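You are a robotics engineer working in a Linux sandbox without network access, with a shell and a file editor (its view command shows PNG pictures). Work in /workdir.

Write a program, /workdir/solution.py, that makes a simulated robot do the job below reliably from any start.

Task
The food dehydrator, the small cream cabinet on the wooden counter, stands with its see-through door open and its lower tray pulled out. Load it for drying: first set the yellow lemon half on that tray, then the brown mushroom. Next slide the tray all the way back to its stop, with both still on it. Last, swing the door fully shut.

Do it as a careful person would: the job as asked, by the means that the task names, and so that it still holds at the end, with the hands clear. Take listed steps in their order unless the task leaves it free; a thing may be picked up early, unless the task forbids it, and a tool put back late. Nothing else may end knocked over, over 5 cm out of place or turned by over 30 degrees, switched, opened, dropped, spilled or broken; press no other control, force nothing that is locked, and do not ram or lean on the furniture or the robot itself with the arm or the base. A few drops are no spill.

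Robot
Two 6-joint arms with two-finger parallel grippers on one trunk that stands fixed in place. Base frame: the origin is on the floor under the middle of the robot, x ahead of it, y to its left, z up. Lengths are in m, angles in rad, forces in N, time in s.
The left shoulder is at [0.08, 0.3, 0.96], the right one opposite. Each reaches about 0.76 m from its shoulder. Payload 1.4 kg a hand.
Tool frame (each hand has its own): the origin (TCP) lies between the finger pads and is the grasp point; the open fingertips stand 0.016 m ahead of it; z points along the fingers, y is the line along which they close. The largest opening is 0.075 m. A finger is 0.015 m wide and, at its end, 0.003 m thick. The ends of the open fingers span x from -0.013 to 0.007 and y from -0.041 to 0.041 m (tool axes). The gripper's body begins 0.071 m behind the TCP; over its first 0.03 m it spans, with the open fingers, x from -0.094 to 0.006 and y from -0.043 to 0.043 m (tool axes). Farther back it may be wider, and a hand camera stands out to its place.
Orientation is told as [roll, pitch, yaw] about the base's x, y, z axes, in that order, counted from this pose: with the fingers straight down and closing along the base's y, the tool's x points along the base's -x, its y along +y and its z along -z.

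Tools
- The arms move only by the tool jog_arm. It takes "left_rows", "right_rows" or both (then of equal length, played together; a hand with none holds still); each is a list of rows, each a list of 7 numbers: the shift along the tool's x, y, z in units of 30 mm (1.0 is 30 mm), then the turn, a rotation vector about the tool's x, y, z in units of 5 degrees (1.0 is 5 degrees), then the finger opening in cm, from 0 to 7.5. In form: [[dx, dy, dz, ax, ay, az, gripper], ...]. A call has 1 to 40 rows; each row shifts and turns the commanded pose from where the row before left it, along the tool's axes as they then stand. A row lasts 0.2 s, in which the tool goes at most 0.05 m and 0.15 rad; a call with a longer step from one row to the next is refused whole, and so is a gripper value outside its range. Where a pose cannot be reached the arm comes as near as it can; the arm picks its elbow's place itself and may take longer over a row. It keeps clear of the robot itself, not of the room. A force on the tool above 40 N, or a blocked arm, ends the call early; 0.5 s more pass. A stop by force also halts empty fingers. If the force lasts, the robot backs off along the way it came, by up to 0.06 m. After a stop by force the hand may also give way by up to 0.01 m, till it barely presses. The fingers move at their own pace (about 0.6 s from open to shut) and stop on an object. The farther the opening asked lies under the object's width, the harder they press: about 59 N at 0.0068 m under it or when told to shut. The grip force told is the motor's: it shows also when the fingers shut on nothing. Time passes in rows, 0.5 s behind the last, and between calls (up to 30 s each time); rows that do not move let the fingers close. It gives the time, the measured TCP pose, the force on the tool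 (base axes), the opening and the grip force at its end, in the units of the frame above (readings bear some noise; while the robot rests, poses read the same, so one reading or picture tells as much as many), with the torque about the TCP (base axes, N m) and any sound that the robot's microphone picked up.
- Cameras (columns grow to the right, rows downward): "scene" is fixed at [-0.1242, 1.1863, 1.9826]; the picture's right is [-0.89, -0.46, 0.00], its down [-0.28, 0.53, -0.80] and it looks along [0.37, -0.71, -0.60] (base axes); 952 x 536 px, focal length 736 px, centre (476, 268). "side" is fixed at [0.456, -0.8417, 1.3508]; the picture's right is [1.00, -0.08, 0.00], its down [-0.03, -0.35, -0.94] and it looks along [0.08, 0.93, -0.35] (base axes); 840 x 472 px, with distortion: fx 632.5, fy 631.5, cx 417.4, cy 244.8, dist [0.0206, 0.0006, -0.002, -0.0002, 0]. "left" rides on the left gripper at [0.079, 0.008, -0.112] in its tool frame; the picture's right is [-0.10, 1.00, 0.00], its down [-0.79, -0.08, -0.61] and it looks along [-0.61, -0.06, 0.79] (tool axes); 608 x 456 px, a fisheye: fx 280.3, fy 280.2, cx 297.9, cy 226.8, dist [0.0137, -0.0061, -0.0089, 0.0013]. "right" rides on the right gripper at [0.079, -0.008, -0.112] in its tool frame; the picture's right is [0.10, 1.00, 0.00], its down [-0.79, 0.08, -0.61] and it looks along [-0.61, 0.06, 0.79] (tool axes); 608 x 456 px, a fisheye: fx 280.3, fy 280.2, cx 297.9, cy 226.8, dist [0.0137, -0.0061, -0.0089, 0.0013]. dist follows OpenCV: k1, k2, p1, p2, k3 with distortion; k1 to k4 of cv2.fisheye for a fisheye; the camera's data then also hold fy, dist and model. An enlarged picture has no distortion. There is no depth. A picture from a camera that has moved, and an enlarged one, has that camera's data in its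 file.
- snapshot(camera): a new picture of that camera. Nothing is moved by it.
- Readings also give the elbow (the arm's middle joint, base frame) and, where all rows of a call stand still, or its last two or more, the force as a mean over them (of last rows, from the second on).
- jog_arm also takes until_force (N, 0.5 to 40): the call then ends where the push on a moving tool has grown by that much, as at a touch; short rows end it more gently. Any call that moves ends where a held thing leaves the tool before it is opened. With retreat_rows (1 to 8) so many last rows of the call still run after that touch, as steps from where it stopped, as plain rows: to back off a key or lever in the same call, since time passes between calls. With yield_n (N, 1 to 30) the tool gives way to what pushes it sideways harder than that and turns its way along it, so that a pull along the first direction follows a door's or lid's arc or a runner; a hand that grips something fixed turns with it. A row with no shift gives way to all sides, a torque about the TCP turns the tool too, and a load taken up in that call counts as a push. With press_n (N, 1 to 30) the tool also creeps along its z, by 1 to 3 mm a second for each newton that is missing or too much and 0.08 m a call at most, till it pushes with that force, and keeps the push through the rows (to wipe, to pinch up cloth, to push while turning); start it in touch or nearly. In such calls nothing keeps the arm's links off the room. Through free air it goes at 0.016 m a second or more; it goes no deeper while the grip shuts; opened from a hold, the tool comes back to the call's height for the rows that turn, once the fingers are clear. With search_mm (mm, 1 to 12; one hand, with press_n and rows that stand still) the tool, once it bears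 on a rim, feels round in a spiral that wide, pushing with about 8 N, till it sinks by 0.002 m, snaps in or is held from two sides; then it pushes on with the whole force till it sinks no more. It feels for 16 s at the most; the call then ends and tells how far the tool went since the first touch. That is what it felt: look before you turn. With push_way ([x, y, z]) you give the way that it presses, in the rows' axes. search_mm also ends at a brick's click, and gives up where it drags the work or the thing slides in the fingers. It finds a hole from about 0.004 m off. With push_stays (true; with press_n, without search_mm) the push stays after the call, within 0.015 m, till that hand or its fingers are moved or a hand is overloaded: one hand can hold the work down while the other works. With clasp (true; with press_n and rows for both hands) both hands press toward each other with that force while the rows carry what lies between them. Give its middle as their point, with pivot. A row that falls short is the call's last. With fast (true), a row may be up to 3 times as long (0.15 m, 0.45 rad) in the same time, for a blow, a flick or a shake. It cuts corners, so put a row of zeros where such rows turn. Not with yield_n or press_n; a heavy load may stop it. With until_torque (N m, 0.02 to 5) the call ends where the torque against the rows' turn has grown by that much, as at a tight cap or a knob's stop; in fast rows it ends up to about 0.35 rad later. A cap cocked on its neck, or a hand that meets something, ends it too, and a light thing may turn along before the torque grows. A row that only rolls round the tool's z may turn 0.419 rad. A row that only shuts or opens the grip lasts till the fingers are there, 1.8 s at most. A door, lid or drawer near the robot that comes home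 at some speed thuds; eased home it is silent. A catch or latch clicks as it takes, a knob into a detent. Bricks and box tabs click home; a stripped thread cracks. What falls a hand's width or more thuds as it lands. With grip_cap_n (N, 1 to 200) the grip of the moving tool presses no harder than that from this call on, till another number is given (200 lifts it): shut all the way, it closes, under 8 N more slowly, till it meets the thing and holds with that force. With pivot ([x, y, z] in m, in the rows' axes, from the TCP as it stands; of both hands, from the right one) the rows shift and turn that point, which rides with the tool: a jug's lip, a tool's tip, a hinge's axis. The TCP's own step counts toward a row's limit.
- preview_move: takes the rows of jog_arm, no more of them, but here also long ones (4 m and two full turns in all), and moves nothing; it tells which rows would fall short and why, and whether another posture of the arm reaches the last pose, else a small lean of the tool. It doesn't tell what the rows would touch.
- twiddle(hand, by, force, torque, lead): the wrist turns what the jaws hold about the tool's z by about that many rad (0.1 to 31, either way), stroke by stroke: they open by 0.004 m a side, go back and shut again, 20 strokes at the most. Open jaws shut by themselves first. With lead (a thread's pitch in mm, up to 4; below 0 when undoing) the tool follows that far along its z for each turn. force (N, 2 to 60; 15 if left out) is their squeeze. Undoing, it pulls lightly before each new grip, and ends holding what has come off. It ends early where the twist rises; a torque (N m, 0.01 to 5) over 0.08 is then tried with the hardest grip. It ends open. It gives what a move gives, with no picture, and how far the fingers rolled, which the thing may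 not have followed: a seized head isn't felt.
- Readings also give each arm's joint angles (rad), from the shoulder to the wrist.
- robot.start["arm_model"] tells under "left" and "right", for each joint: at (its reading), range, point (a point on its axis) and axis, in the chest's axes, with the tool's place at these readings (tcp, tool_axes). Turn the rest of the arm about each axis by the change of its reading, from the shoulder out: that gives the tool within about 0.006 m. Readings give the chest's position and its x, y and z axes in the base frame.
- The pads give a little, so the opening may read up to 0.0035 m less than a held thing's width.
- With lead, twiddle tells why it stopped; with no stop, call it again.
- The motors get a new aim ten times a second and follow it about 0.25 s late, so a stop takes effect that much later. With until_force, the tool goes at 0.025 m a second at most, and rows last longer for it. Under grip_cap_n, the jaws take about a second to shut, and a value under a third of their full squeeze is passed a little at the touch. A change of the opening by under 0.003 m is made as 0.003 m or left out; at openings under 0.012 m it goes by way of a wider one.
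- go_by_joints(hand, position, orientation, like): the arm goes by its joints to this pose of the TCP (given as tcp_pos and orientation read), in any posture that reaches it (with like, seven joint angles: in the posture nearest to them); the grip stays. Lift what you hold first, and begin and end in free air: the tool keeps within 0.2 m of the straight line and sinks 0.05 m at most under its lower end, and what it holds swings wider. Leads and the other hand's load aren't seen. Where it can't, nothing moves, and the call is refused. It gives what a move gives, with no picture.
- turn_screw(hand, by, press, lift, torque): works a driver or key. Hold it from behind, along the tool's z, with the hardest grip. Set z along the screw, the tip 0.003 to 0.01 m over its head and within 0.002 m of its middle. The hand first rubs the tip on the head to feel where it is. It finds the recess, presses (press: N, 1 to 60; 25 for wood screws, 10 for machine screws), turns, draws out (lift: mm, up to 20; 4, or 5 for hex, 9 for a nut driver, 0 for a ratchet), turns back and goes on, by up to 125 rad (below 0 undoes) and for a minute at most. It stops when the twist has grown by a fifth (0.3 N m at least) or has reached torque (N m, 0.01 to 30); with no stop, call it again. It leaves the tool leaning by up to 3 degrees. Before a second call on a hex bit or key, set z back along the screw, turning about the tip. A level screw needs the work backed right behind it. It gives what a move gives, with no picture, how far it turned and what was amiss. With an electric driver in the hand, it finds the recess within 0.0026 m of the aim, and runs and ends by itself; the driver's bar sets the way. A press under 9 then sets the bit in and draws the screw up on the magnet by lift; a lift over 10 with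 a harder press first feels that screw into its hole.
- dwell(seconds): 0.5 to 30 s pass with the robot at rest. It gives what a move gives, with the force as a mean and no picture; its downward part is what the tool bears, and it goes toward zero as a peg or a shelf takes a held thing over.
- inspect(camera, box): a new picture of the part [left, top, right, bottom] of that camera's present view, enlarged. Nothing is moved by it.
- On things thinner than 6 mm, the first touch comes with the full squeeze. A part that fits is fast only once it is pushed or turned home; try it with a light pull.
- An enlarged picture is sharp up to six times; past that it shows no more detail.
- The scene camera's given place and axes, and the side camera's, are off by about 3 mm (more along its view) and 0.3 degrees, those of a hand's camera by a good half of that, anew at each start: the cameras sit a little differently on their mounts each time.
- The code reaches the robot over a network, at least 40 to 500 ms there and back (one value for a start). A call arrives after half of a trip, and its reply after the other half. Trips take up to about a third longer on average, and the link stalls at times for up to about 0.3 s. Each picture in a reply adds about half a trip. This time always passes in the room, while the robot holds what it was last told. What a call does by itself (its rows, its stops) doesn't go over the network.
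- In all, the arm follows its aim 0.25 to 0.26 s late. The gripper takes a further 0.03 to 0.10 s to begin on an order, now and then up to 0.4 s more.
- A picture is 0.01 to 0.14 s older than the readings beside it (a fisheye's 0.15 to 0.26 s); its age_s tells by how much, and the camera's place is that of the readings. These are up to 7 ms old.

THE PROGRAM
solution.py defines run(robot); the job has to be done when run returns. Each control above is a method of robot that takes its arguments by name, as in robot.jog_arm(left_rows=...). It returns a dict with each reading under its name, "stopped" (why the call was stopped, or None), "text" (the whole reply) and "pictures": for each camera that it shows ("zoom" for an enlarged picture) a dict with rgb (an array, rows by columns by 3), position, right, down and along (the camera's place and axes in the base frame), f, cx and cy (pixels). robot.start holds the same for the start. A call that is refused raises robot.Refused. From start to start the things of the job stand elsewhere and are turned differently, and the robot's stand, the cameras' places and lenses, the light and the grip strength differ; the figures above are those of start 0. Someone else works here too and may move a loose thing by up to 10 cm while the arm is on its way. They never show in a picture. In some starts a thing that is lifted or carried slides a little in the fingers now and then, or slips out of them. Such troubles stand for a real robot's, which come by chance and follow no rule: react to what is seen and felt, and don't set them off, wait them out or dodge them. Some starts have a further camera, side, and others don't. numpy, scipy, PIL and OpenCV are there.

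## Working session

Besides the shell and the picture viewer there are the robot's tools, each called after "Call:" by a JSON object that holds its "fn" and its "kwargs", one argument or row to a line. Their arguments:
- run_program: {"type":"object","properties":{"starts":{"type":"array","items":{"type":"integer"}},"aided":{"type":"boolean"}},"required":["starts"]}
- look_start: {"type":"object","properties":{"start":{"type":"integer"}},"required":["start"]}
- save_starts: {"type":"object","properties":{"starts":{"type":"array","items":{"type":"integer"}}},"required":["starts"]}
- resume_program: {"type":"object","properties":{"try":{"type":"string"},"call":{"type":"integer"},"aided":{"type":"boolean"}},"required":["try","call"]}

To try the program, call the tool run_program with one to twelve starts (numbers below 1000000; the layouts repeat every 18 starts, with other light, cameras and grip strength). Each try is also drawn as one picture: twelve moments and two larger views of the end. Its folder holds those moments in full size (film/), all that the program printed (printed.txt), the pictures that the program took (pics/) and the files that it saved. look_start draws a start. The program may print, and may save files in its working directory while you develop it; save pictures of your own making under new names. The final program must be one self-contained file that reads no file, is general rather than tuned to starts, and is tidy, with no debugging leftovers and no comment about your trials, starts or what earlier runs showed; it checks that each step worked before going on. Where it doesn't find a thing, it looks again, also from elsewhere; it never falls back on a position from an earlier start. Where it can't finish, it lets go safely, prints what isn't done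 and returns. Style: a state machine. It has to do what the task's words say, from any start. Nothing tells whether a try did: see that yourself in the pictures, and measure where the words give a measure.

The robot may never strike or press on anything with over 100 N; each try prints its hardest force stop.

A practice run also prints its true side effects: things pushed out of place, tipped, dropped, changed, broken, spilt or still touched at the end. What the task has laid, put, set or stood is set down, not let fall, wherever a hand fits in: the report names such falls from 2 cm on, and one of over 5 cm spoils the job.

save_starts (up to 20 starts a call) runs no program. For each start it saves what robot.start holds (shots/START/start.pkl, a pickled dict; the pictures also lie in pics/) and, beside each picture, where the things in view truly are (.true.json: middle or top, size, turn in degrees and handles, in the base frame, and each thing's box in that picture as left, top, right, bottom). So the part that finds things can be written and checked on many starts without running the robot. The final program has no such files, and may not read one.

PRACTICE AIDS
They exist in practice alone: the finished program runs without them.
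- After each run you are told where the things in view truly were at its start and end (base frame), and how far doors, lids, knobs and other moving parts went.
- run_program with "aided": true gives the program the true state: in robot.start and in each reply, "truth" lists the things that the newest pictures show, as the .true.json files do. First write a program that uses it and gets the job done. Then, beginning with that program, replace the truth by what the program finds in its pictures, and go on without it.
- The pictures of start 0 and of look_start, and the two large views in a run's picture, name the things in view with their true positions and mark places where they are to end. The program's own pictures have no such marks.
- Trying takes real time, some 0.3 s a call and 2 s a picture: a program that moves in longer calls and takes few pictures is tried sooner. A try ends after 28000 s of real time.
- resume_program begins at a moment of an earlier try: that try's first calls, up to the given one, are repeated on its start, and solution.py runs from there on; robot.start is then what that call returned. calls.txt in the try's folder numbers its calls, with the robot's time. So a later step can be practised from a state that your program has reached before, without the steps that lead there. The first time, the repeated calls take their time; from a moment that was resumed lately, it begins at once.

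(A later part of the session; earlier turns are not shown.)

```bash
cd /workdir; cmp solution.py dev/solution_v12_clean.py && echo same; wc solution.py; ls; ls -d */ | head -30; cat dev/m_end.py
```

```text
same
 1772 10529 87777 solution.py
dev
pics
runs
shots
solution.py
start0
dev/
pics/
runs/
shots/
start0/
import sys,glob,re
from PIL import Image,ImageDraw
ds=sorted(glob.glob(f'/workdir/runs/{sys.argv[1]}_start*'))
W=Image.new('RGB',(3*600,3*330))
for n,d in enumerate(ds):
    fs=sorted(glob.glob(d+'/pics/*.png'))
    if len(fs)<10: continue
    k=max(i for i,f in enumerate(fs) if f.endswith('_scene.png'))
    after=next((f for f in fs[k:] if f.endswith('_right.png')),fs[-1])
    last=[f for f in fs if f.endswith('_right.png')][-1]
    for c,f in enumerate((after,last)):
        W.paste(Image.open(f).convert('RGB').crop((240,110,400,286)).rotate(180).resize((300,330),Image.LANCZOS),((n%3*2+c)*300,n//3*330))
    ImageDraw.Draw(W).text((n%3*600+4,n//3*330+315),d.split('start')[1],fill='black')
    print(d[-9:],open(d+'/printed.txt').read()[:200].replace('\n',' | '))
W.save('/tmp/m.png')
```

Call:
{"fn": "run_program", "kwargs": {
  "starts": [5105,5106,5107,5108,5109,5110,5111,5112,5113]
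}}

```text
start 5105: the program ran to its end; ended at 279 s after 132 calls; force stops 0; side effects: none; picture: runs/089_start5105/film.png
truly, at the start (base frame, m): lemon half middle [0.5, -0.08, 0.915], turned 65.0 degrees; lower dehydrator tray mesh top [0.64, -0.02, 0.943], turned -90.0 degrees; mushroom middle [0.587, -0.176, 0.922], turned 76.0 degrees; lower dehydrator tray middle [0.637, -0.02, 0.943], slid to 0.16 (shut 0.0, open 0.17); dehydrator door middle [0.526, 0.161, 1.0], turned to 108.0 degrees (shut 0.0, open 110.0); tumble dryer start button middle [0.451, 0.365, 0.76], slid to -0.0 (shut 0.0, open 0.002); empty ginger ale can middle [0.55, -0.279, 0.944], turned -90.0 degrees; empty lemonade can middle [0.56, -0.364, 0.944], turned -90.0 degrees; tumble dryer power button middle [0.451, 0.47, 0.76], slid to -0.0 (shut 0.0, open 0.002); rechargeable battery middle [0.63, -0.494, 0.907], turned -90.0 degrees; rechargeable battery middle [0.642, -0.534, 0.907], turned -81.0 degrees; tumble dryer program dial middle [0.443, 0.625, 0.776], turned to 0.0 degrees (shut 0.0, open 315.0); rechargeable battery middle [0.63, -0.574, 0.907], turned -72.0 degrees; rechargeable battery middle [0.642, -0.614, 0.907], turned -63.0 degrees; dehydrator dial middle [0.659, -0.11, 1.13], turned to 0.0 degrees (shut 0.0, open 180.0); empty tonic can middle [0.54, -0.694, 0.944], turned 0.0 degrees
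truly, at the end (base frame, m): dehydrator door middle [0.665, -0.025, 1.0], turned to 0.0 degrees (shut 0.0, open 110.0); empty ginger ale can middle [0.55, -0.279, 0.944], turned -90.0 degrees; dehydrator dial middle [0.659, -0.11, 1.13], turned to 0.0 degrees (shut 0.0, open 180.0); empty lemonade can middle [0.56, -0.364, 0.944], turned -90.0 degrees; tumble dryer start button middle [0.451, 0.365, 0.76], slid to -0.0 (shut 0.0, open 0.002); tumble dryer power button middle [0.451, 0.47, 0.76], slid to -0.0 (shut 0.0, open 0.002); food dehydrator middle [0.8, -0.02, 1.03], turned -90.0 degrees
truly, parts that move: lower dehydrator tray slides from 0 (shut) to 170 (open) mm: 160 at the start, -0 to 160 on the way, 0 at the end; dehydrator door turns from 0 (shut) to 110 (open) degrees: 108 at the start, -0 to 108 on the way, 0 at the end; tumble dryer start button slides from 0 (shut) to 2 (open) mm: -0 at the start, -0 to -0 on the way, -0 at the end; tumble dryer power button slides from 0 (shut) to 2 (open) mm: -0 at the start, -0 to -0 on the way, -0 at the end; tumble dryer program dial turns from 0 (shut) to 315 (open) degrees: 0 at the start, 0 to 0 on the way, 0 at the end; dehydrator dial turns from 0 (shut) to 180 (open) degrees: 0 at the start, 0 to 0 on the way, 0 at the end; upper dehydrator tray slides from 0 (shut) to 170 (open) mm: 0 at the start, 0 to 0 on the way, 0 at the end; clothes peg jaw turns from 0 (shut) to 14 (open) degrees: -0 at the start, -0 to -0 on the way, -0 at the end

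start 5106: the program ran to its end; ended at 242 s after 111 calls; force stops 0; side effects: none; picture: runs/089_start5106/film.png
truly, at the start (base frame, m): lemon half middle [0.553, -0.293, 0.915], turned -136.0 degrees; lower dehydrator tray mesh top [0.69, 0.03, 0.943], turned -90.0 degrees; mushroom middle [0.683, -0.318, 0.922], turned 95.0 degrees; lower dehydrator tray middle [0.687, 0.03, 0.943], slid to 0.16 (shut 0.0, open 0.17); dehydrator door middle [0.576, 0.211, 1.0], turned to 108.0 degrees (shut 0.0, open 110.0); tumble dryer start button middle [0.501, 0.415, 0.76], slid to -0.0 (shut 0.0, open 0.002); empty ginger ale can middle [0.6, -0.49, 0.944], turned -90.0 degrees; tumble dryer power button middle [0.501, 0.52, 0.76], slid to -0.0 (shut 0.0, open 0.002); empty lemonade can middle [0.61, -0.575, 0.944], turned -90.0 degrees; tumble dryer program dial middle [0.493, 0.675, 0.776], turned to 0.0 degrees (shut 0.0, open 315.0)
truly, at the end (base frame, m): lower dehydrator tray middle [0.847, 0.03, 0.943], slid to 0.0 (shut 0.0, open 0.17); dehydrator door middle [0.715, 0.025, 1.0], turned to 0.0 degrees (shut 0.0, open 110.0); dehydrator dial middle [0.709, -0.06, 1.13], turned to 0.0 degrees (shut 0.0, open 180.0); tumble dryer start button middle [0.501, 0.415, 0.76], slid to -0.0 (shut 0.0, open 0.002); upper dehydrator tray middle [0.847, 0.03, 1.018], slid to 0.0 (shut 0.0, open 0.17); tumble dryer power button middle [0.501, 0.52, 0.76], slid to -0.0 (shut 0.0, open 0.002); food dehydrator middle [0.85, 0.03, 1.03], turned -90.0 degrees; empty ginger ale can middle [0.6, -0.49, 0.944], turned -90.0 degrees
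truly, parts that move: lower dehydrator tray slides from 0 (shut) to 170 (open) mm: 160 at the start, -0 to 160 on the way, 0 at the end; dehydrator door turns from 0 (shut) to 110 (open) degrees: 108 at the start, -0 to 108 on the way, 0 at the end; tumble dryer start button slides from 0 (shut) to 2 (open) mm: -0 at the start, -0 to -0 on the way, -0 at the end; tumble dryer power button slides from 0 (shut) to 2 (open) mm: -0 at the start, -0 to -0 on the way, -0 at the end; tumble dryer program dial turns from 0 (shut) to 315 (open) degrees: 0 at the start, 0 to 0 on the way, 0 at the end; dehydrator dial turns from 0 (shut) to 180 (open) degrees: 0 at the start, 0 to 0 on the way, 0 at the end; charger switch turns from -7 (shut) to 7 (open) degrees: -7 at the start, -7 to -7 on the way, -7 at the end; upper dehydrator tray slides from 0 (shut) to 170 (open) mm: 0 at the start, 0 to 0 on the way, 0 at the end

start 5107: the program ran to its end; ended at 282 s after 127 calls; force stops 0; side effects: none; picture: runs/089_start5107/film.png
truly, at the start (base frame, m): lemon half middle [0.608, -0.196, 0.915], turned 4.0 degrees; lower dehydrator tray mesh top [0.64, 0.08, 0.943], turned -90.0 degrees; mushroom middle [0.621, -0.325, 0.922], turned 159.0 degrees; lower dehydrator tray middle [0.637, 0.08, 0.943], slid to 0.16 (shut 0.0, open 0.17); dehydrator door middle [0.526, 0.261, 1.0], turned to 108.0 degrees (shut 0.0, open 110.0); empty ginger ale can middle [0.55, -0.401, 0.944], turned -90.0 degrees; empty lemonade can middle [0.56, -0.486, 0.944], turned -90.0 degrees; tumble dryer start button middle [0.451, 0.465, 0.76], slid to -0.0 (shut 0.0, open 0.002); tumble dryer power button middle [0.451, 0.57, 0.76], slid to -0.0 (shut 0.0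, open 0.002); rechargeable battery middle [0.63, -0.616, 0.907], turned -90.0 degrees; rechargeable battery middle [0.642, -0.656, 0.907], turned -81.0 degrees
truly, at the end (base frame, m): dehydrator door middle [0.664, 0.075, 1.0], turned to 0.0 degrees (shut 0.0, open 110.0); dehydrator dial middle [0.659, -0.01, 1.13], turned to 0.0 degrees (shut 0.0, open 180.0); tumble dryer start button middle [0.451, 0.465, 0.76], slid to -0.0 (shut 0.0, open 0.002); empty ginger ale can middle [0.55, -0.401, 0.944], turned -90.0 degrees; tumble dryer power button middle [0.451, 0.57, 0.76], slid to -0.0 (shut 0.0, open 0.002); food dehydrator middle [0.8, 0.08, 1.03], turned -90.0 degrees
truly, parts that move: lower dehydrator tray slides from 0 (shut) to 170 (open) mm: 160 at the start, -0 to 160 on the way, 0 at the end; dehydrator door turns from 0 (shut) to 110 (open) degrees: 108 at the start, 0 to 108 on the way, 0 at the end; tumble dryer start button slides from 0 (shut) to 2 (open) mm: -0 at the start, -0 to -0 on the way, -0 at the end; tumble dryer power button slides from 0 (shut) to 2 (open) mm: -0 at the start, -0 to -0 on the way, -0 at the end; dehydrator dial turns from 0 (shut) to 180 (open) degrees: 0 at the start, 0 to 0 on the way, 0 at the end; upper dehydrator tray slides from 0 (shut) to 170 (open) mm: 0 at the start, 0 to 0 on the way, 0 at the end; left charger contact slides from 0 (shut) to 7 (open) mm: -0 at the start, -0 to -0 on the way, -0 at the end; can crusher lever turns from 0 (shut) to 104 (open) degrees: -0 at the start, -0 to -0 on the way, -0 at the end

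start 5108: the program ran to its end; ended at 315 s after 122 calls; force stops 0; side effects: none; picture: runs/089_start5108/film.png
truly, at the start (base frame, m): lemon half middle [0.534, -0.305, 0.915], turned -155.0 degrees; lower dehydrator tray mesh top [0.69, 0.03, 0.943], turned -90.0 degrees; mushroom middle [0.653, -0.359, 0.922], turned -173.0 degrees; lower dehydrator tray middle [0.687, 0.03, 0.943], slid to 0.16 (shut 0.0, open 0.17); dehydrator door middle [0.576, 0.211, 1.0], turned to 108.0 degrees (shut 0.0, open 110.0); tumble dryer start button middle [0.501, 0.415, 0.76], slid to -0.0 (shut 0.0, open 0.002); empty ginger ale can middle [0.6, -0.486, 0.944], turned -90.0 degrees; empty lemonade can middle [0.61, -0.571, 0.944], turned -90.0 degrees; tumble dryer power button middle [0.501, 0.52, 0.76], slid to -0.0 (shut 0.0, open 0.002); rechargeable battery middle [0.68, -0.701, 0.907], turned -90.0 degrees; rechargeable battery middle [0.692, -0.741, 0.907], turned -81.0 degrees; tumble dryer program dial middle [0.493, 0.675, 0.776], turned to 0.0 degrees (shut 0.0, open 315.0); rechargeable battery middle [0.68, -0.781, 0.907], turned -72.0 degrees
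truly, at the end (base frame, m): lemon half middle [0.803, 0.065, 0.959], turned -122.0 degrees; lower dehydrator tray middle [0.847, 0.03, 0.943], slid to 0.0 (shut 0.0, open 0.17); dehydrator door middle [0.714, 0.025, 1.0], turned to 0.0 degrees (shut 0.0, open 110.0); dehydrator dial middle [0.709, -0.06, 1.13], turned to 0.0 degrees (shut 0.0, open 180.0); tumble dryer start button middle [0.501, 0.415, 0.76], slid to -0.0 (shut 0.0, open 0.002); upper dehydrator tray middle [0.847, 0.03, 1.018], slid to 0.0 (shut 0.0, open 0.17); tumble dryer power button middle [0.501, 0.52, 0.76], slid to -0.0 (shut 0.0, open 0.002); empty ginger ale can middle [0.6, -0.486, 0.944], turned -90.0 degrees; food dehydrator middle [0.85, 0.03, 1.03], turned -90.0 degrees
truly, parts that move: lower dehydrator tray slides from 0 (shut) to 170 (open) mm: 160 at the start, -0 to 160 on the way, 0 at the end; dehydrator door turns from 0 (shut) to 110 (open) degrees: 108 at the start, 0 to 108 on the way, 0 at the end; tumble dryer start button slides from 0 (shut) to 2 (open) mm: -0 at the start, -0 to -0 on the way, -0 at the end; tumble dryer power button slides from 0 (shut) to 2 (open) mm: -0 at the start, -0 to -0 on the way, -0 at the end; tumble dryer program dial turns from 0 (shut) to 315 (open) degrees: 0 at the start, 0 to 0 on the way, 0 at the end; dehydrator dial turns from 0 (shut) to 180 (open) degrees: 0 at the start, 0 to 0 on the way, 0 at the end; charger switch turns from -7 (shut) to 7 (open) degrees: -7 at the start, -7 to -7 on the way, -7 at the end; upper dehydrator tray slides from 0 (shut) to 170 (open) mm: 0 at the start, 0 to 0 on the way, 0 at the end

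start 5109: the program ran to its end; ended at 250 s after 109 calls; force stops 0; side effects: none; picture: runs/089_start5109/film.png
truly, at the start (base frame, m): lemon half middle [0.683, -0.169, 0.915], turned -145.0 degrees; lower dehydrator tray mesh top [0.69, 0.03, 0.943], turned -90.0 degrees; mushroom middle [0.649, -0.305, 0.922], turned -5.0 degrees; lower dehydrator tray middle [0.687, 0.03, 0.943], slid to 0.16 (shut 0.0, open 0.17); dehydrator door middle [0.576, 0.211, 1.0], turned to 108.0 degrees (shut 0.0, open 110.0); empty ginger ale can middle [0.6, -0.387, 0.944], turned -90.0 degrees; tumble dryer start button middle [0.501, 0.415, 0.76], slid to -0.0 (shut 0.0, open 0.002); empty lemonade can middle [0.61, -0.472, 0.944], turned -90.0 degrees; tumble dryer power button middle [0.501, 0.52, 0.76], slid to -0.0 (shut 0.0, open 0.002); rechargeable battery middle [0.68, -0.602, 0.907], turned -90.0 degrees; tumble dryer program dial middle [0.493, 0.675, 0.776], turned to 0.0 degrees (shut 0.0, open 315.0)
truly, at the end (base frame, m): lower dehydrator tray middle [0.847, 0.03, 0.943], slid to 0.0 (shut 0.0, open 0.17); dehydrator door middle [0.714, 0.025, 1.0], turned to 0.0 degrees (shut 0.0, open 110.0); dehydrator dial middle [0.709, -0.06, 1.13], turned to 0.0 degrees (shut 0.0, open 180.0); empty ginger ale can middle [0.6, -0.387, 0.944], turned -90.0 degrees; tumble dryer start button middle [0.501, 0.415, 0.76], slid to -0.0 (shut 0.0, open 0.002); upper dehydrator tray middle [0.847, 0.03, 1.018], slid to 0.0 (shut 0.0, open 0.17); tumble dryer power button middle [0.501, 0.52, 0.76], slid to -0.0 (shut 0.0, open 0.002); empty lemonade can middle [0.61, -0.472, 0.944], turned -90.0 degrees; food dehydrator middle [0.85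, 0.03, 1.03], turned -90.0 degrees
truly, parts that move: lower dehydrator tray slides from 0 (shut) to 170 (open) mm: 160 at the start, -0 to 160 on the way, 0 at the end; dehydrator door turns from 0 (shut) to 110 (open) degrees: 108 at the start, 0 to 108 on the way, 0 at the end; tumble dryer start button slides from 0 (shut) to 2 (open) mm: -0 at the start, -0 to -0 on the way, -0 at the end; tumble dryer power button slides from 0 (shut) to 2 (open) mm: -0 at the start, -0 to -0 on the way, -0 at the end; tumble dryer program dial turns from 0 (shut) to 315 (open) degrees: 0 at the start, 0 to 0 on the way, 0 at the end; dehydrator dial turns from 0 (shut) to 180 (open) degrees: 0 at the start, 0 to 0 on the way, 0 at the end; upper dehydrator tray slides from 0 (shut) to 170 (open) mm: 0 at the start, 0 to 0 on the way, 0 at the end; clothes peg jaw turns from 0 (shut) to 14 (open) degrees: -0 at the start, -0 to -0 on the way, -0 at the end

start 5110: the program ran to its end; ended at 254 s after 118 calls; force stops 0; side effects: none; picture: runs/089_start5110/film.png
truly, at the start (base frame, m): lemon half middle [0.594, -0.238, 0.915], turned -14.0 degrees; lower dehydrator tray mesh top [0.74, -0.02, 0.943], turned -90.0 degrees; mushroom middle [0.624, -0.394, 0.922], turned -92.0 degrees; lower dehydrator tray middle [0.737, -0.02, 0.943], slid to 0.16 (shut 0.0, open 0.17); dehydrator door middle [0.626, 0.161, 1.0], turned to 108.0 degrees (shut 0.0, open 110.0); tumble dryer start button middle [0.551, 0.365, 0.76], slid to -0.0 (shut 0.0, open 0.002); tumble dryer power button middle [0.551, 0.47, 0.76], slid to -0.0 (shut 0.0, open 0.002); empty ginger ale can middle [0.65, -0.522, 0.944], turned -90.0 degrees; tumble dryer program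 dial middle [0.543, 0.625, 0.776], turned to 0.0 degrees (shut 0.0, open 315.0); empty lemonade can middle [0.66, -0.607, 0.944], turned -90.0 degrees
truly, at the end (base frame, m): lemon half middle [0.838, -0.028, 0.959], turned 3.0 degrees; lower dehydrator tray middle [0.897, -0.02, 0.943], slid to 0.0 (shut 0.0, open 0.17); dehydrator door middle [0.765, -0.025, 1.0], turned to 0.0 degrees (shut 0.0, open 110.0); dehydrator dial middle [0.759, -0.11, 1.13], turned to 0.0 degrees (shut 0.0, open 180.0); tumble dryer start button middle [0.551, 0.365, 0.76], slid to -0.0 (shut 0.0, open 0.002); upper dehydrator tray middle [0.897, -0.02, 1.018], slid to 0.0 (shut 0.0, open 0.17); empty ginger ale can middle [0.65, -0.522, 0.944], turned -90.0 degrees; food dehydrator middle [0.9, -0.02, 1.03], turned -90.0 degrees; tumble dryer power button middle [0.551, 0.47, 0.76], slid to -0.0 (shut 0.0, open 0.002)
truly, parts that move: lower dehydrator tray slides from 0 (shut) to 170 (open) mm: 160 at the start, -0 to 160 on the way, 0 at the end; dehydrator door turns from 0 (shut) to 110 (open) degrees: 108 at the start, 0 to 108 on the way, 0 at the end; tumble dryer start button slides from 0 (shut) to 2 (open) mm: -0 at the start, -0 to -0 on the way, -0 at the end; tumble dryer power button slides from 0 (shut) to 2 (open) mm: -0 at the start, -0 to -0 on the way, -0 at the end; tumble dryer program dial turns from 0 (shut) to 315 (open) degrees: 0 at the start, 0 to 0 on the way, 0 at the end; dehydrator dial turns from 0 (shut) to 180 (open) degrees: 0 at the start, 0 to 0 on the way, 0 at the end; upper dehydrator tray slides from 0 (shut) to 170 (open) mm: 0 at the start, 0 to 0 on the way, 0 at the end; charger switch turns from -7 (shut) to 7 (open) degrees: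 -7 at the start, -7 to -7 on the way, -7 at the end

start 5111: the program ran to its end; ended at 271 s after 127 calls; force stops 0; side effects: none; picture: runs/089_start5111/film.png
truly, at the start (base frame, m): lemon half middle [0.64, -0.279, 0.915], turned -176.0 degrees; lower dehydrator tray mesh top [0.69, -0.02, 0.943], turned -90.0 degrees; mushroom middle [0.681, -0.519, 0.922], turned -163.0 degrees; lower dehydrator tray middle [0.687, -0.02, 0.943], slid to 0.16 (shut 0.0, open 0.17); dehydrator door middle [0.576, 0.161, 1.0], turned to 108.0 degrees (shut 0.0, open 110.0); tumble dryer start button middle [0.501, 0.365, 0.76], slid to -0.0 (shut 0.0, open 0.002); tumble dryer power button middle [0.501, 0.47, 0.76], slid to -0.0 (shut 0.0, open 0.002); empty ginger ale can middle [0.6, -0.553, 0.944], turned -90.0 degrees; tumble dryer program dial middle [0.493, 0.625, 0.776], turned to 0.0 degrees (shut 0.0, open 315.0); empty lemonade can middle [0.61, -0.638, 0.944], turned -90.0 degrees; dehydrator dial middle [0.709, -0.11, 1.13], turned to 0.0 degrees (shut 0.0, open 180.0)
truly, at the end (base frame, m): lower dehydrator tray middle [0.847, -0.02, 0.943], slid to 0.0 (shut 0.0, open 0.17); dehydrator door middle [0.715, -0.025, 1.0], turned to 0.0 degrees (shut 0.0, open 110.0); dehydrator dial middle [0.709, -0.11, 1.13], turned to 0.0 degrees (shut 0.0, open 180.0); tumble dryer start button middle [0.501, 0.365, 0.76], slid to -0.0 (shut 0.0, open 0.002); upper dehydrator tray middle [0.847, -0.02, 1.018], slid to 0.0 (shut 0.0, open 0.17); food dehydrator middle [0.85, -0.02, 1.03], turned -90.0 degrees; tumble dryer power button middle [0.501, 0.47, 0.76], slid to -0.0 (shut 0.0, open 0.002); empty ginger ale can middle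 [0.6, -0.553, 0.944], turned -90.0 degrees
truly, parts that move: lower dehydrator tray slides from 0 (shut) to 170 (open) mm: 160 at the start, 0 to 160 on the way, 0 at the end; dehydrator door turns from 0 (shut) to 110 (open) degrees: 108 at the start, 0 to 108 on the way, 0 at the end; tumble dryer start button slides from 0 (shut) to 2 (open) mm: -0 at the start, -0 to -0 on the way, -0 at the end; tumble dryer power button slides from 0 (shut) to 2 (open) mm: -0 at the start, -0 to -0 on the way, -0 at the end; tumble dryer program dial turns from 0 (shut) to 315 (open) degrees: 0 at the start, 0 to 0 on the way, 0 at the end; dehydrator dial turns from 0 (shut) to 180 (open) degrees: 0 at the start, 0 to 0 on the way, 0 at the end; upper dehydrator tray slides from 0 (shut) to 170 (open) mm: 0 at the start, 0 to 0 on the way, 0 at the end; clothes peg jaw turns from 0 (shut) to 14 (open) degrees: -0 at the start, -0 to -0 on the way, -0 at the end

start 5112: the program ran to its end; ended at 292 s after 119 calls; force stops 0; side effects: none; picture: runs/089_start5112/film.png
truly, at the start (base frame, m): lemon half middle [0.588, -0.134, 0.915], turned -30.0 degrees; lower dehydrator tray mesh top [0.69, 0.03, 0.943], turned -90.0 degrees; mushroom middle [0.684, -0.282, 0.922], turned -33.0 degrees; lower dehydrator tray middle [0.687, 0.03, 0.943], slid to 0.16 (shut 0.0, open 0.17); dehydrator door middle [0.576, 0.211, 1.0], turned to 108.0 degrees (shut 0.0, open 110.0); empty ginger ale can middle [0.6, -0.396, 0.944], turned -90.0 degrees; tumble dryer start button middle [0.501, 0.415, 0.76], slid to -0.0 (shut 0.0, open 0.002); empty lemonade can middle [0.61, -0.481, 0.944], turned -90.0 degrees; rechargeable battery middle [0.68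, -0.611, 0.907], turned -90.0 degrees; tumble dryer program dial middle [0.493, 0.675, 0.776], turned to 0.0 degrees (shut 0.0, open 315.0)
truly, at the end (base frame, m): lower dehydrator tray middle [0.847, 0.03, 0.943], slid to 0.0 (shut 0.0, open 0.17); dehydrator door middle [0.714, 0.025, 1.0], turned to 0.0 degrees (shut 0.0, open 110.0); dehydrator dial middle [0.709, -0.06, 1.13], turned to 0.0 degrees (shut 0.0, open 180.0); empty ginger ale can middle [0.6, -0.396, 0.944], turned -90.0 degrees; tumble dryer start button middle [0.501, 0.415, 0.76], slid to -0.0 (shut 0.0, open 0.002); upper dehydrator tray middle [0.847, 0.03, 1.018], slid to 0.0 (shut 0.0, open 0.17); tumble dryer power button middle [0.501, 0.52, 0.76], slid to -0.0 (shut 0.0, open 0.002); food dehydrator middle [0.85, 0.03, 1.03], turned -90.0 degrees; empty lemonade can middle [0.61, -0.481, 0.944], turned -90.0 degrees
truly, parts that move: lower dehydrator tray slides from 0 (shut) to 170 (open) mm: 160 at the start, -0 to 160 on the way, 0 at the end; dehydrator door turns from 0 (shut) to 110 (open) degrees: 108 at the start, 0 to 108 on the way, 0 at the end; tumble dryer start button slides from 0 (shut) to 2 (open) mm: -0 at the start, -0 to -0 on the way, -0 at the end; tumble dryer program dial turns from 0 (shut) to 315 (open) degrees: 0 at the start, 0 to 0 on the way, 0 at the end; dehydrator dial turns from 0 (shut) to 180 (open) degrees: 0 at the start, 0 to 0 on the way, 0 at the end; tumble dryer power button slides from 0 (shut) to 2 (open) mm: -0 at the start, -0 to -0 on the way, -0 at the end; upper dehydrator tray slides from 0 (shut) to 170 (open) mm: 0 at the start, 0 to 0 on the way, 0 at the end; clothes peg jaw turns from 0 (shut) to 14 (open) degrees: -0 at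 the start, -0 to -0 on the way, -0 at the end

start 5113: the program ran to its end; ended at 307 s after 134 calls; force stops 0; side effects: none; picture: runs/089_start5113/film.png
truly, at the start (base frame, m): lemon half middle [0.698, -0.176, 0.915], turned 33.0 degrees; lower dehydrator tray mesh top [0.74, -0.02, 0.943], turned -90.0 degrees; mushroom middle [0.59, -0.198, 0.922], turned 121.0 degrees; lower dehydrator tray middle [0.737, -0.02, 0.943], slid to 0.16 (shut 0.0, open 0.17); dehydrator door middle [0.626, 0.161, 1.0], turned to 108.0 degrees (shut 0.0, open 110.0); tumble dryer start button middle [0.551, 0.365, 0.76], slid to -0.0 (shut 0.0, open 0.002); tumble dryer power button middle [0.551, 0.47, 0.76], slid to -0.0 (shut 0.0, open 0.002); empty ginger ale can middle [0.65, -0.343, 0.944], turned -90.0 degrees; empty lemonade can middle [0.66, -0.428, 0.944], turned -90.0 degrees; tumble dryer program dial middle [0.543, 0.625, 0.776], turned to 0.0 degrees (shut 0.0, open 315.0); rechargeable battery middle [0.73, -0.558, 0.907], turned -90.0 degrees
truly, at the end (base frame, m): lemon half middle [0.839, 0.009, 0.959], turned 17.0 degrees; lower dehydrator tray middle [0.897, -0.02, 0.943], slid to 0.0 (shut 0.0, open 0.17); dehydrator door middle [0.765, -0.025, 1.0], turned to 0.0 degrees (shut 0.0, open 110.0); empty ginger ale can middle [0.65, -0.343, 0.944], turned -90.0 degrees; dehydrator dial middle [0.759, -0.11, 1.13], turned to 0.0 degrees (shut 0.0, open 180.0); empty lemonade can middle [0.66, -0.428, 0.944], turned -90.0 degrees; tumble dryer start button middle [0.551, 0.365, 0.76], slid to -0.0 (shut 0.0, open 0.002); upper dehydrator tray middle [0.897, -0.02, 1.018], slid to 0.0 (shut 0.0, open 0.17); tumble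 dryer power button middle [0.551, 0.47, 0.76], slid to -0.0 (shut 0.0, open 0.002); food dehydrator middle [0.9, -0.02, 1.03], turned -90.0 degrees
truly, parts that move: lower dehydrator tray slides from 0 (shut) to 170 (open) mm: 160 at the start, -0 to 160 on the way, 0 at the end; dehydrator door turns from 0 (shut) to 110 (open) degrees: 108 at the start, -0 to 108 on the way, 0 at the end; tumble dryer start button slides from 0 (shut) to 2 (open) mm: -0 at the start, -0 to -0 on the way, -0 at the end; tumble dryer power button slides from 0 (shut) to 2 (open) mm: -0 at the start, -0 to -0 on the way, -0 at the end; tumble dryer program dial turns from 0 (shut) to 315 (open) degrees: 0 at the start, 0 to 0 on the way, 0 at the end; dehydrator dial turns from 0 (shut) to 180 (open) degrees: 0 at the start, 0 to 0 on the way, 0 at the end; upper dehydrator tray slides from 0 (shut) to 170 (open) mm: 0 at the start, 0 to 0 on the way, 0 at the end; can crusher lever turns from 0 (shut) to 104 (open) degrees: -0 at the start, -0 to -0 on the way, -0 at the end
```

```bash
cd /workdir/dev; python3 m_end.py 089; for d in /workdir/runs/089_start*; do echo $d; cat $d/printed.txt; done
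```

```text
start5105 
start5106 
start5107 
start5108 
start5109 
start5110 
start5111 
start5112 
start5113 
/workdir/runs/089_start5105
/workdir/runs/089_start5106
/workdir/runs/089_start5107
/workdir/runs/089_start5108
/workdir/runs/089_start5109
/workdir/runs/089_start5110
/workdir/runs/089_start5111
/workdir/runs/089_start5112
/workdir/runs/089_start5113
```

View /tmp/m.png

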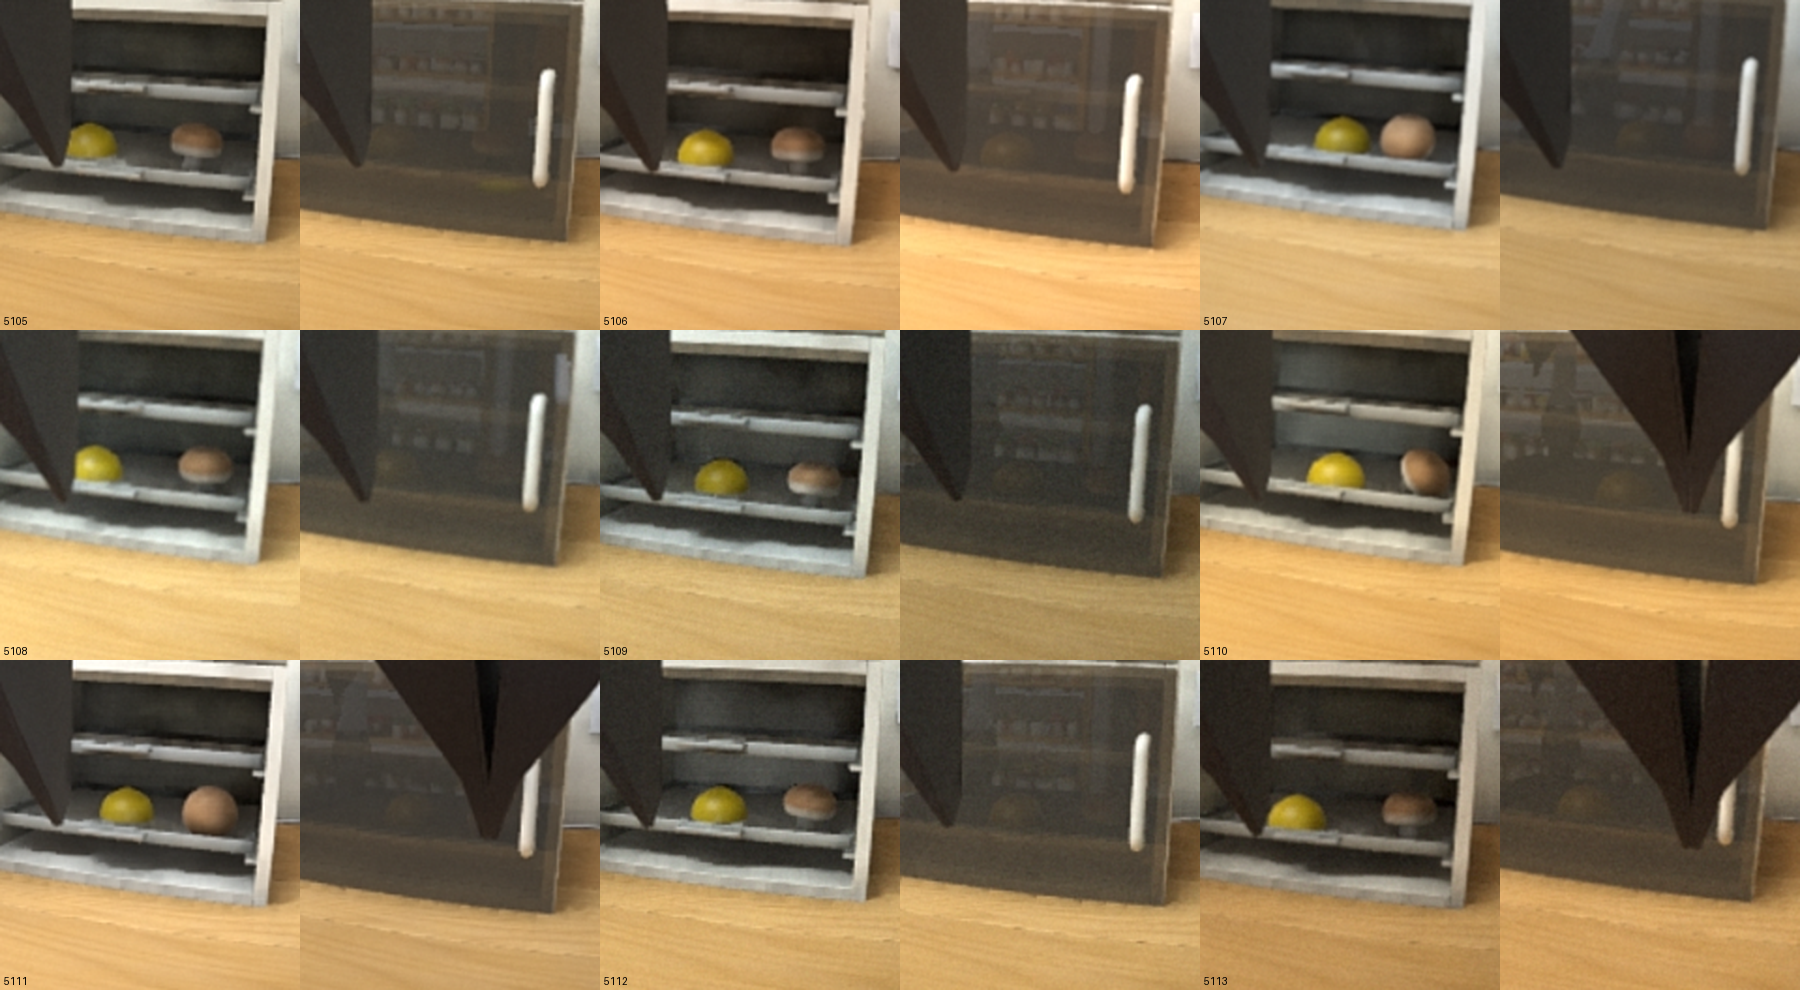

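```bash
cd /workdir/dev; cat m_hand.py; ls ../runs/089_start5105; ls ../runs/089_start5105/pics | tr '\n' ' '
```

```text
import sys,glob
from PIL import Image, ImageDraw
rows=[]
for run,lo,hi in (a.split(':') for a in sys.argv[1:]):
    rows+=[(run[-4:],f) for f in sorted(glob.glob(f'/workdir/runs/{run}/pics/*_right.png')) if int(lo)<=int(f[-13:-10])<=int(hi)]
n=8; W=Image.new('RGB',(n*240,200*((len(rows)+n-1)//n)))
for i,(r,f) in enumerate(rows):
    im=Image.open(f).convert('RGB').crop((150,70,450,320)).rotate(180).resize((240,200),Image.LANCZOS); ImageDraw.Draw(im).text((4,186),r+' '+f[-13:-10],fill='cyan'); W.paste(im,(i%n*240,i//n*200))
W.save('/tmp/m.png')
calls.txt
film
film.png
pics
printed.txt
solution.py
000_left.json 000_left.png 000_right.json 000_right.png 000_scene.json 000_scene.png 000_side.json 000_side.png 001_scene.json 001_scene.png 002_side.json 002_side.png 003_zoom.json 003_zoom.png 004_zoom.json 004_zoom.png 007_right.json 007_right.png 008_zoom.json 008_zoom.png 009_zoom.json 009_zoom.png 014_right.json 014_right.png 020_right.json 020_right.png 026_right.json 026_right.png 032_right.json 032_right.png 035_right.json 035_right.png 046_right.json 046_right.png 047_zoom.json 047_zoom.png 048_zoom.json 048_zoom.png 053_right.json 053_right.png 059_right.json 059_right.png 066_right.json 066_right.png 073_right.json 073_right.png 086_right.json 086_right.png 089_right.json 089_right.png 097_right.json 097_right.png 098_zoom.json 098_zoom.png 099_zoom.json 099_zoom.png 103_right.json 103_right.png 125_scene.json 125_scene.png 126_side.json 126_side.png 127_zoom.json 127_zoom.png 128_zoom.json 128_zoom.png 129_right.json 129_right.png 130_zoom.json 130_zoom.png 131_zoom.json 131_zoom.png 135_left.json 135_left.png 158_left.json 158_left.png 159_right.json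 159_right.png 160_zoom.json 160_zoom.png 161_zoom.json 161_zoom.png 
```

View /workdir/runs/089_start5105/film.png

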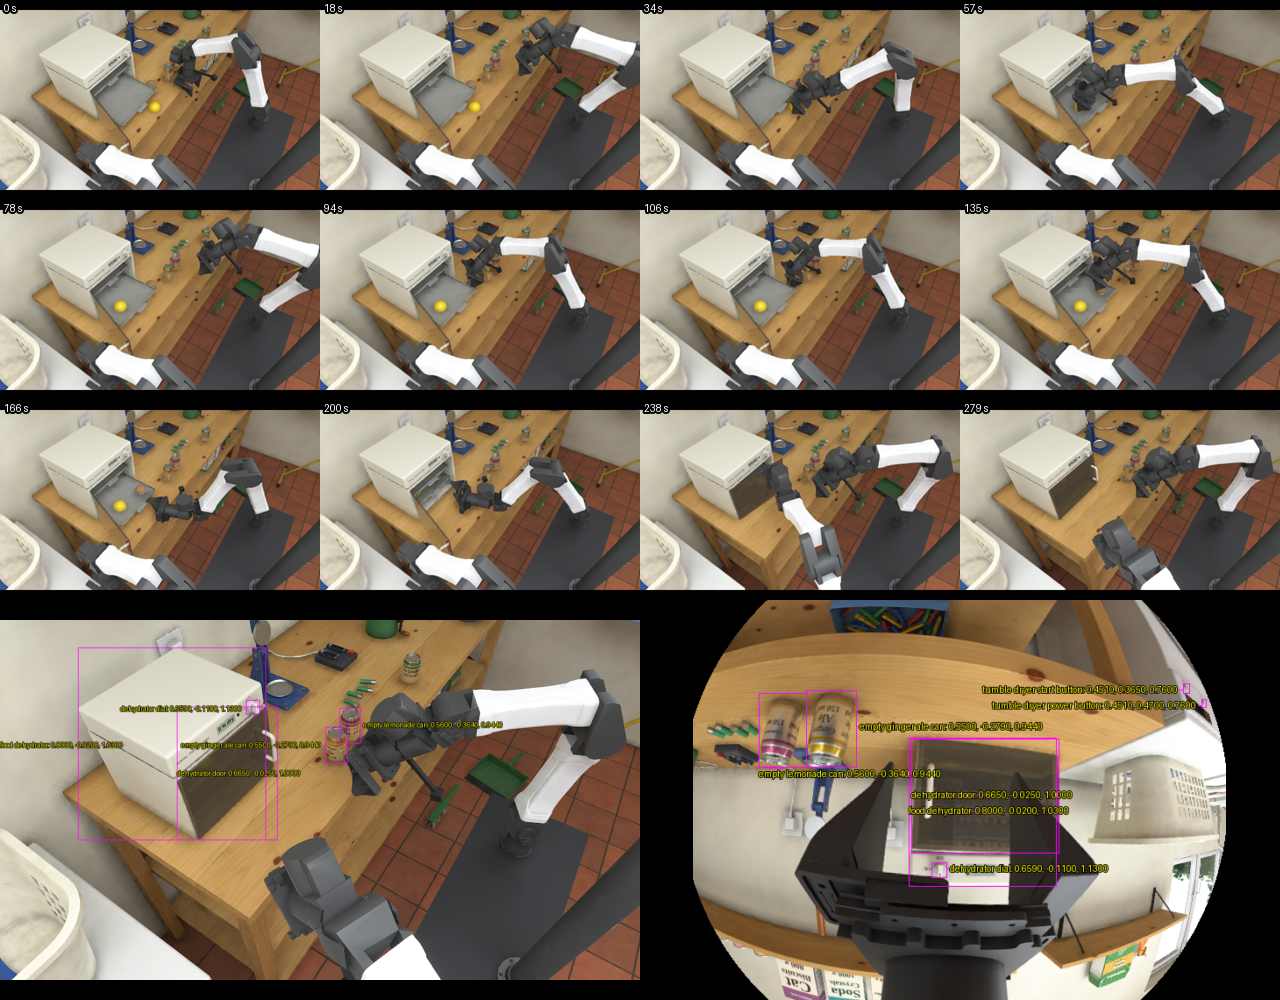

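```bash
cd /workdir/runs; head -c 1500 089_start5105/calls.txt; echo; for d in 089_start*; do echo "$d: left-the-tool $(grep -ci 'left the tool' $d/calls.txt) hand pics $(ls $d/pics/*_right.png | wc -l) scene pics $(ls $d/pics/*_scene.png | wc -l)"; done; cd ../dev; python3 m_hand.py 089_start5105:10:100 089_start5113:10:100 089_start5107:10:100
```

```text
1 0.1 s snapshot
2 0.4 s snapshot
3 2.5 s inspect
4 2.8 s inspect
5 8.8 s jog_arm
6 9.0 s snapshot
7 9.7 s inspect
8 10.0 s inspect
9 18.0 s jog_arm
10 23.0 s jog_arm
11 23.2 s snapshot
12 24.8 s jog_arm
13 27.1 s jog_arm
14 28.5 s jog_arm
15 30.0 s jog_arm
16 30.2 s snapshot
17 31.6 s jog_arm
18 33.1 s jog_arm
19 34.4 s jog_arm
20 35.5 s jog_arm
21 35.6 s snapshot
22 37.2 s jog_arm
23 38.3 s jog_arm
24 39.6 s jog_arm
25 41.9 s jog_arm
26 42.0 s snapshot
27 52.1 s jog_arm
28 52.2 s snapshot
29 54.2 s jog_arm
30 56.0 s jog_arm
31 57.1 s jog_arm
32 58.4 s jog_arm
33 61.0 s jog_arm
34 62.1 s jog_arm
35 68.2 s jog_arm
36 68.3 s snapshot
37 69.0 s inspect
38 69.4 s inspect
39 77.6 s jog_arm
40 83.0 s jog_arm
41 83.1 s snapshot
42 84.8 s jog_arm
43 86.8 s jog_arm
44 88.3 s jog_arm
45 89.8 s jog_arm
46 89.9 s snapshot
47 91.4 s jog_arm
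48 92.8 s jog_arm
49 94.1 s jog_arm
50 95.2 s jog_arm
51 96.7 s jog_arm
52 96.8 s snapshot
53 98.5 s jog_arm
54 100.1 s jog_arm
55 101.4 s jog_arm
56 102.5 s jog_arm
57 104.1 s jog_arm
58 104.3 s snapshot
59 105.8 s jog_arm
60 106.8 s jog_arm
61 107.9 s jog_arm
62 109.2 s jog_arm
63 110.2 s jog_arm
64 111.3 s jog_arm
65 112.5 s jog_arm
66 113.8 s jog_arm
67 114.9 s jog_arm
68 117.8 s jog_arm
69 117.9 s snapshot
70 125.5 s jog_arm
71 125.7 s snapshot
72 128.1 s jog_arm
73 129.4 s jog_arm
74 130.6 s jog_arm
75 131.9 s jog_arm
76 134.6 s jog_arm
77 139.7 s jog_arm
78 139.8 s snapshot
79 140.6 s inspect
80 140.8 s inspect
81 147.0 s jog_arm
82 153.6 s jog
089_start5105: left-the-tool 0 hand pics 18 scene pics 3
089_start5106: left-the-tool 0 hand pics 15 scene pics 3
089_start5107: left-the-tool 0 hand pics 15 scene pics 3
089_start5108: left-the-tool 0 hand pics 18 scene pics 3
089_start5109: left-the-tool 0 hand pics 15 scene pics 3
089_start5110: left-the-tool 0 hand pics 17 scene pics 3
089_start5111: left-the-tool 0 hand pics 18 scene pics 3
089_start5112: left-the-tool 0 hand pics 16 scene pics 3
089_start5113: left-the-tool 0 hand pics 19 scene pics 3
```

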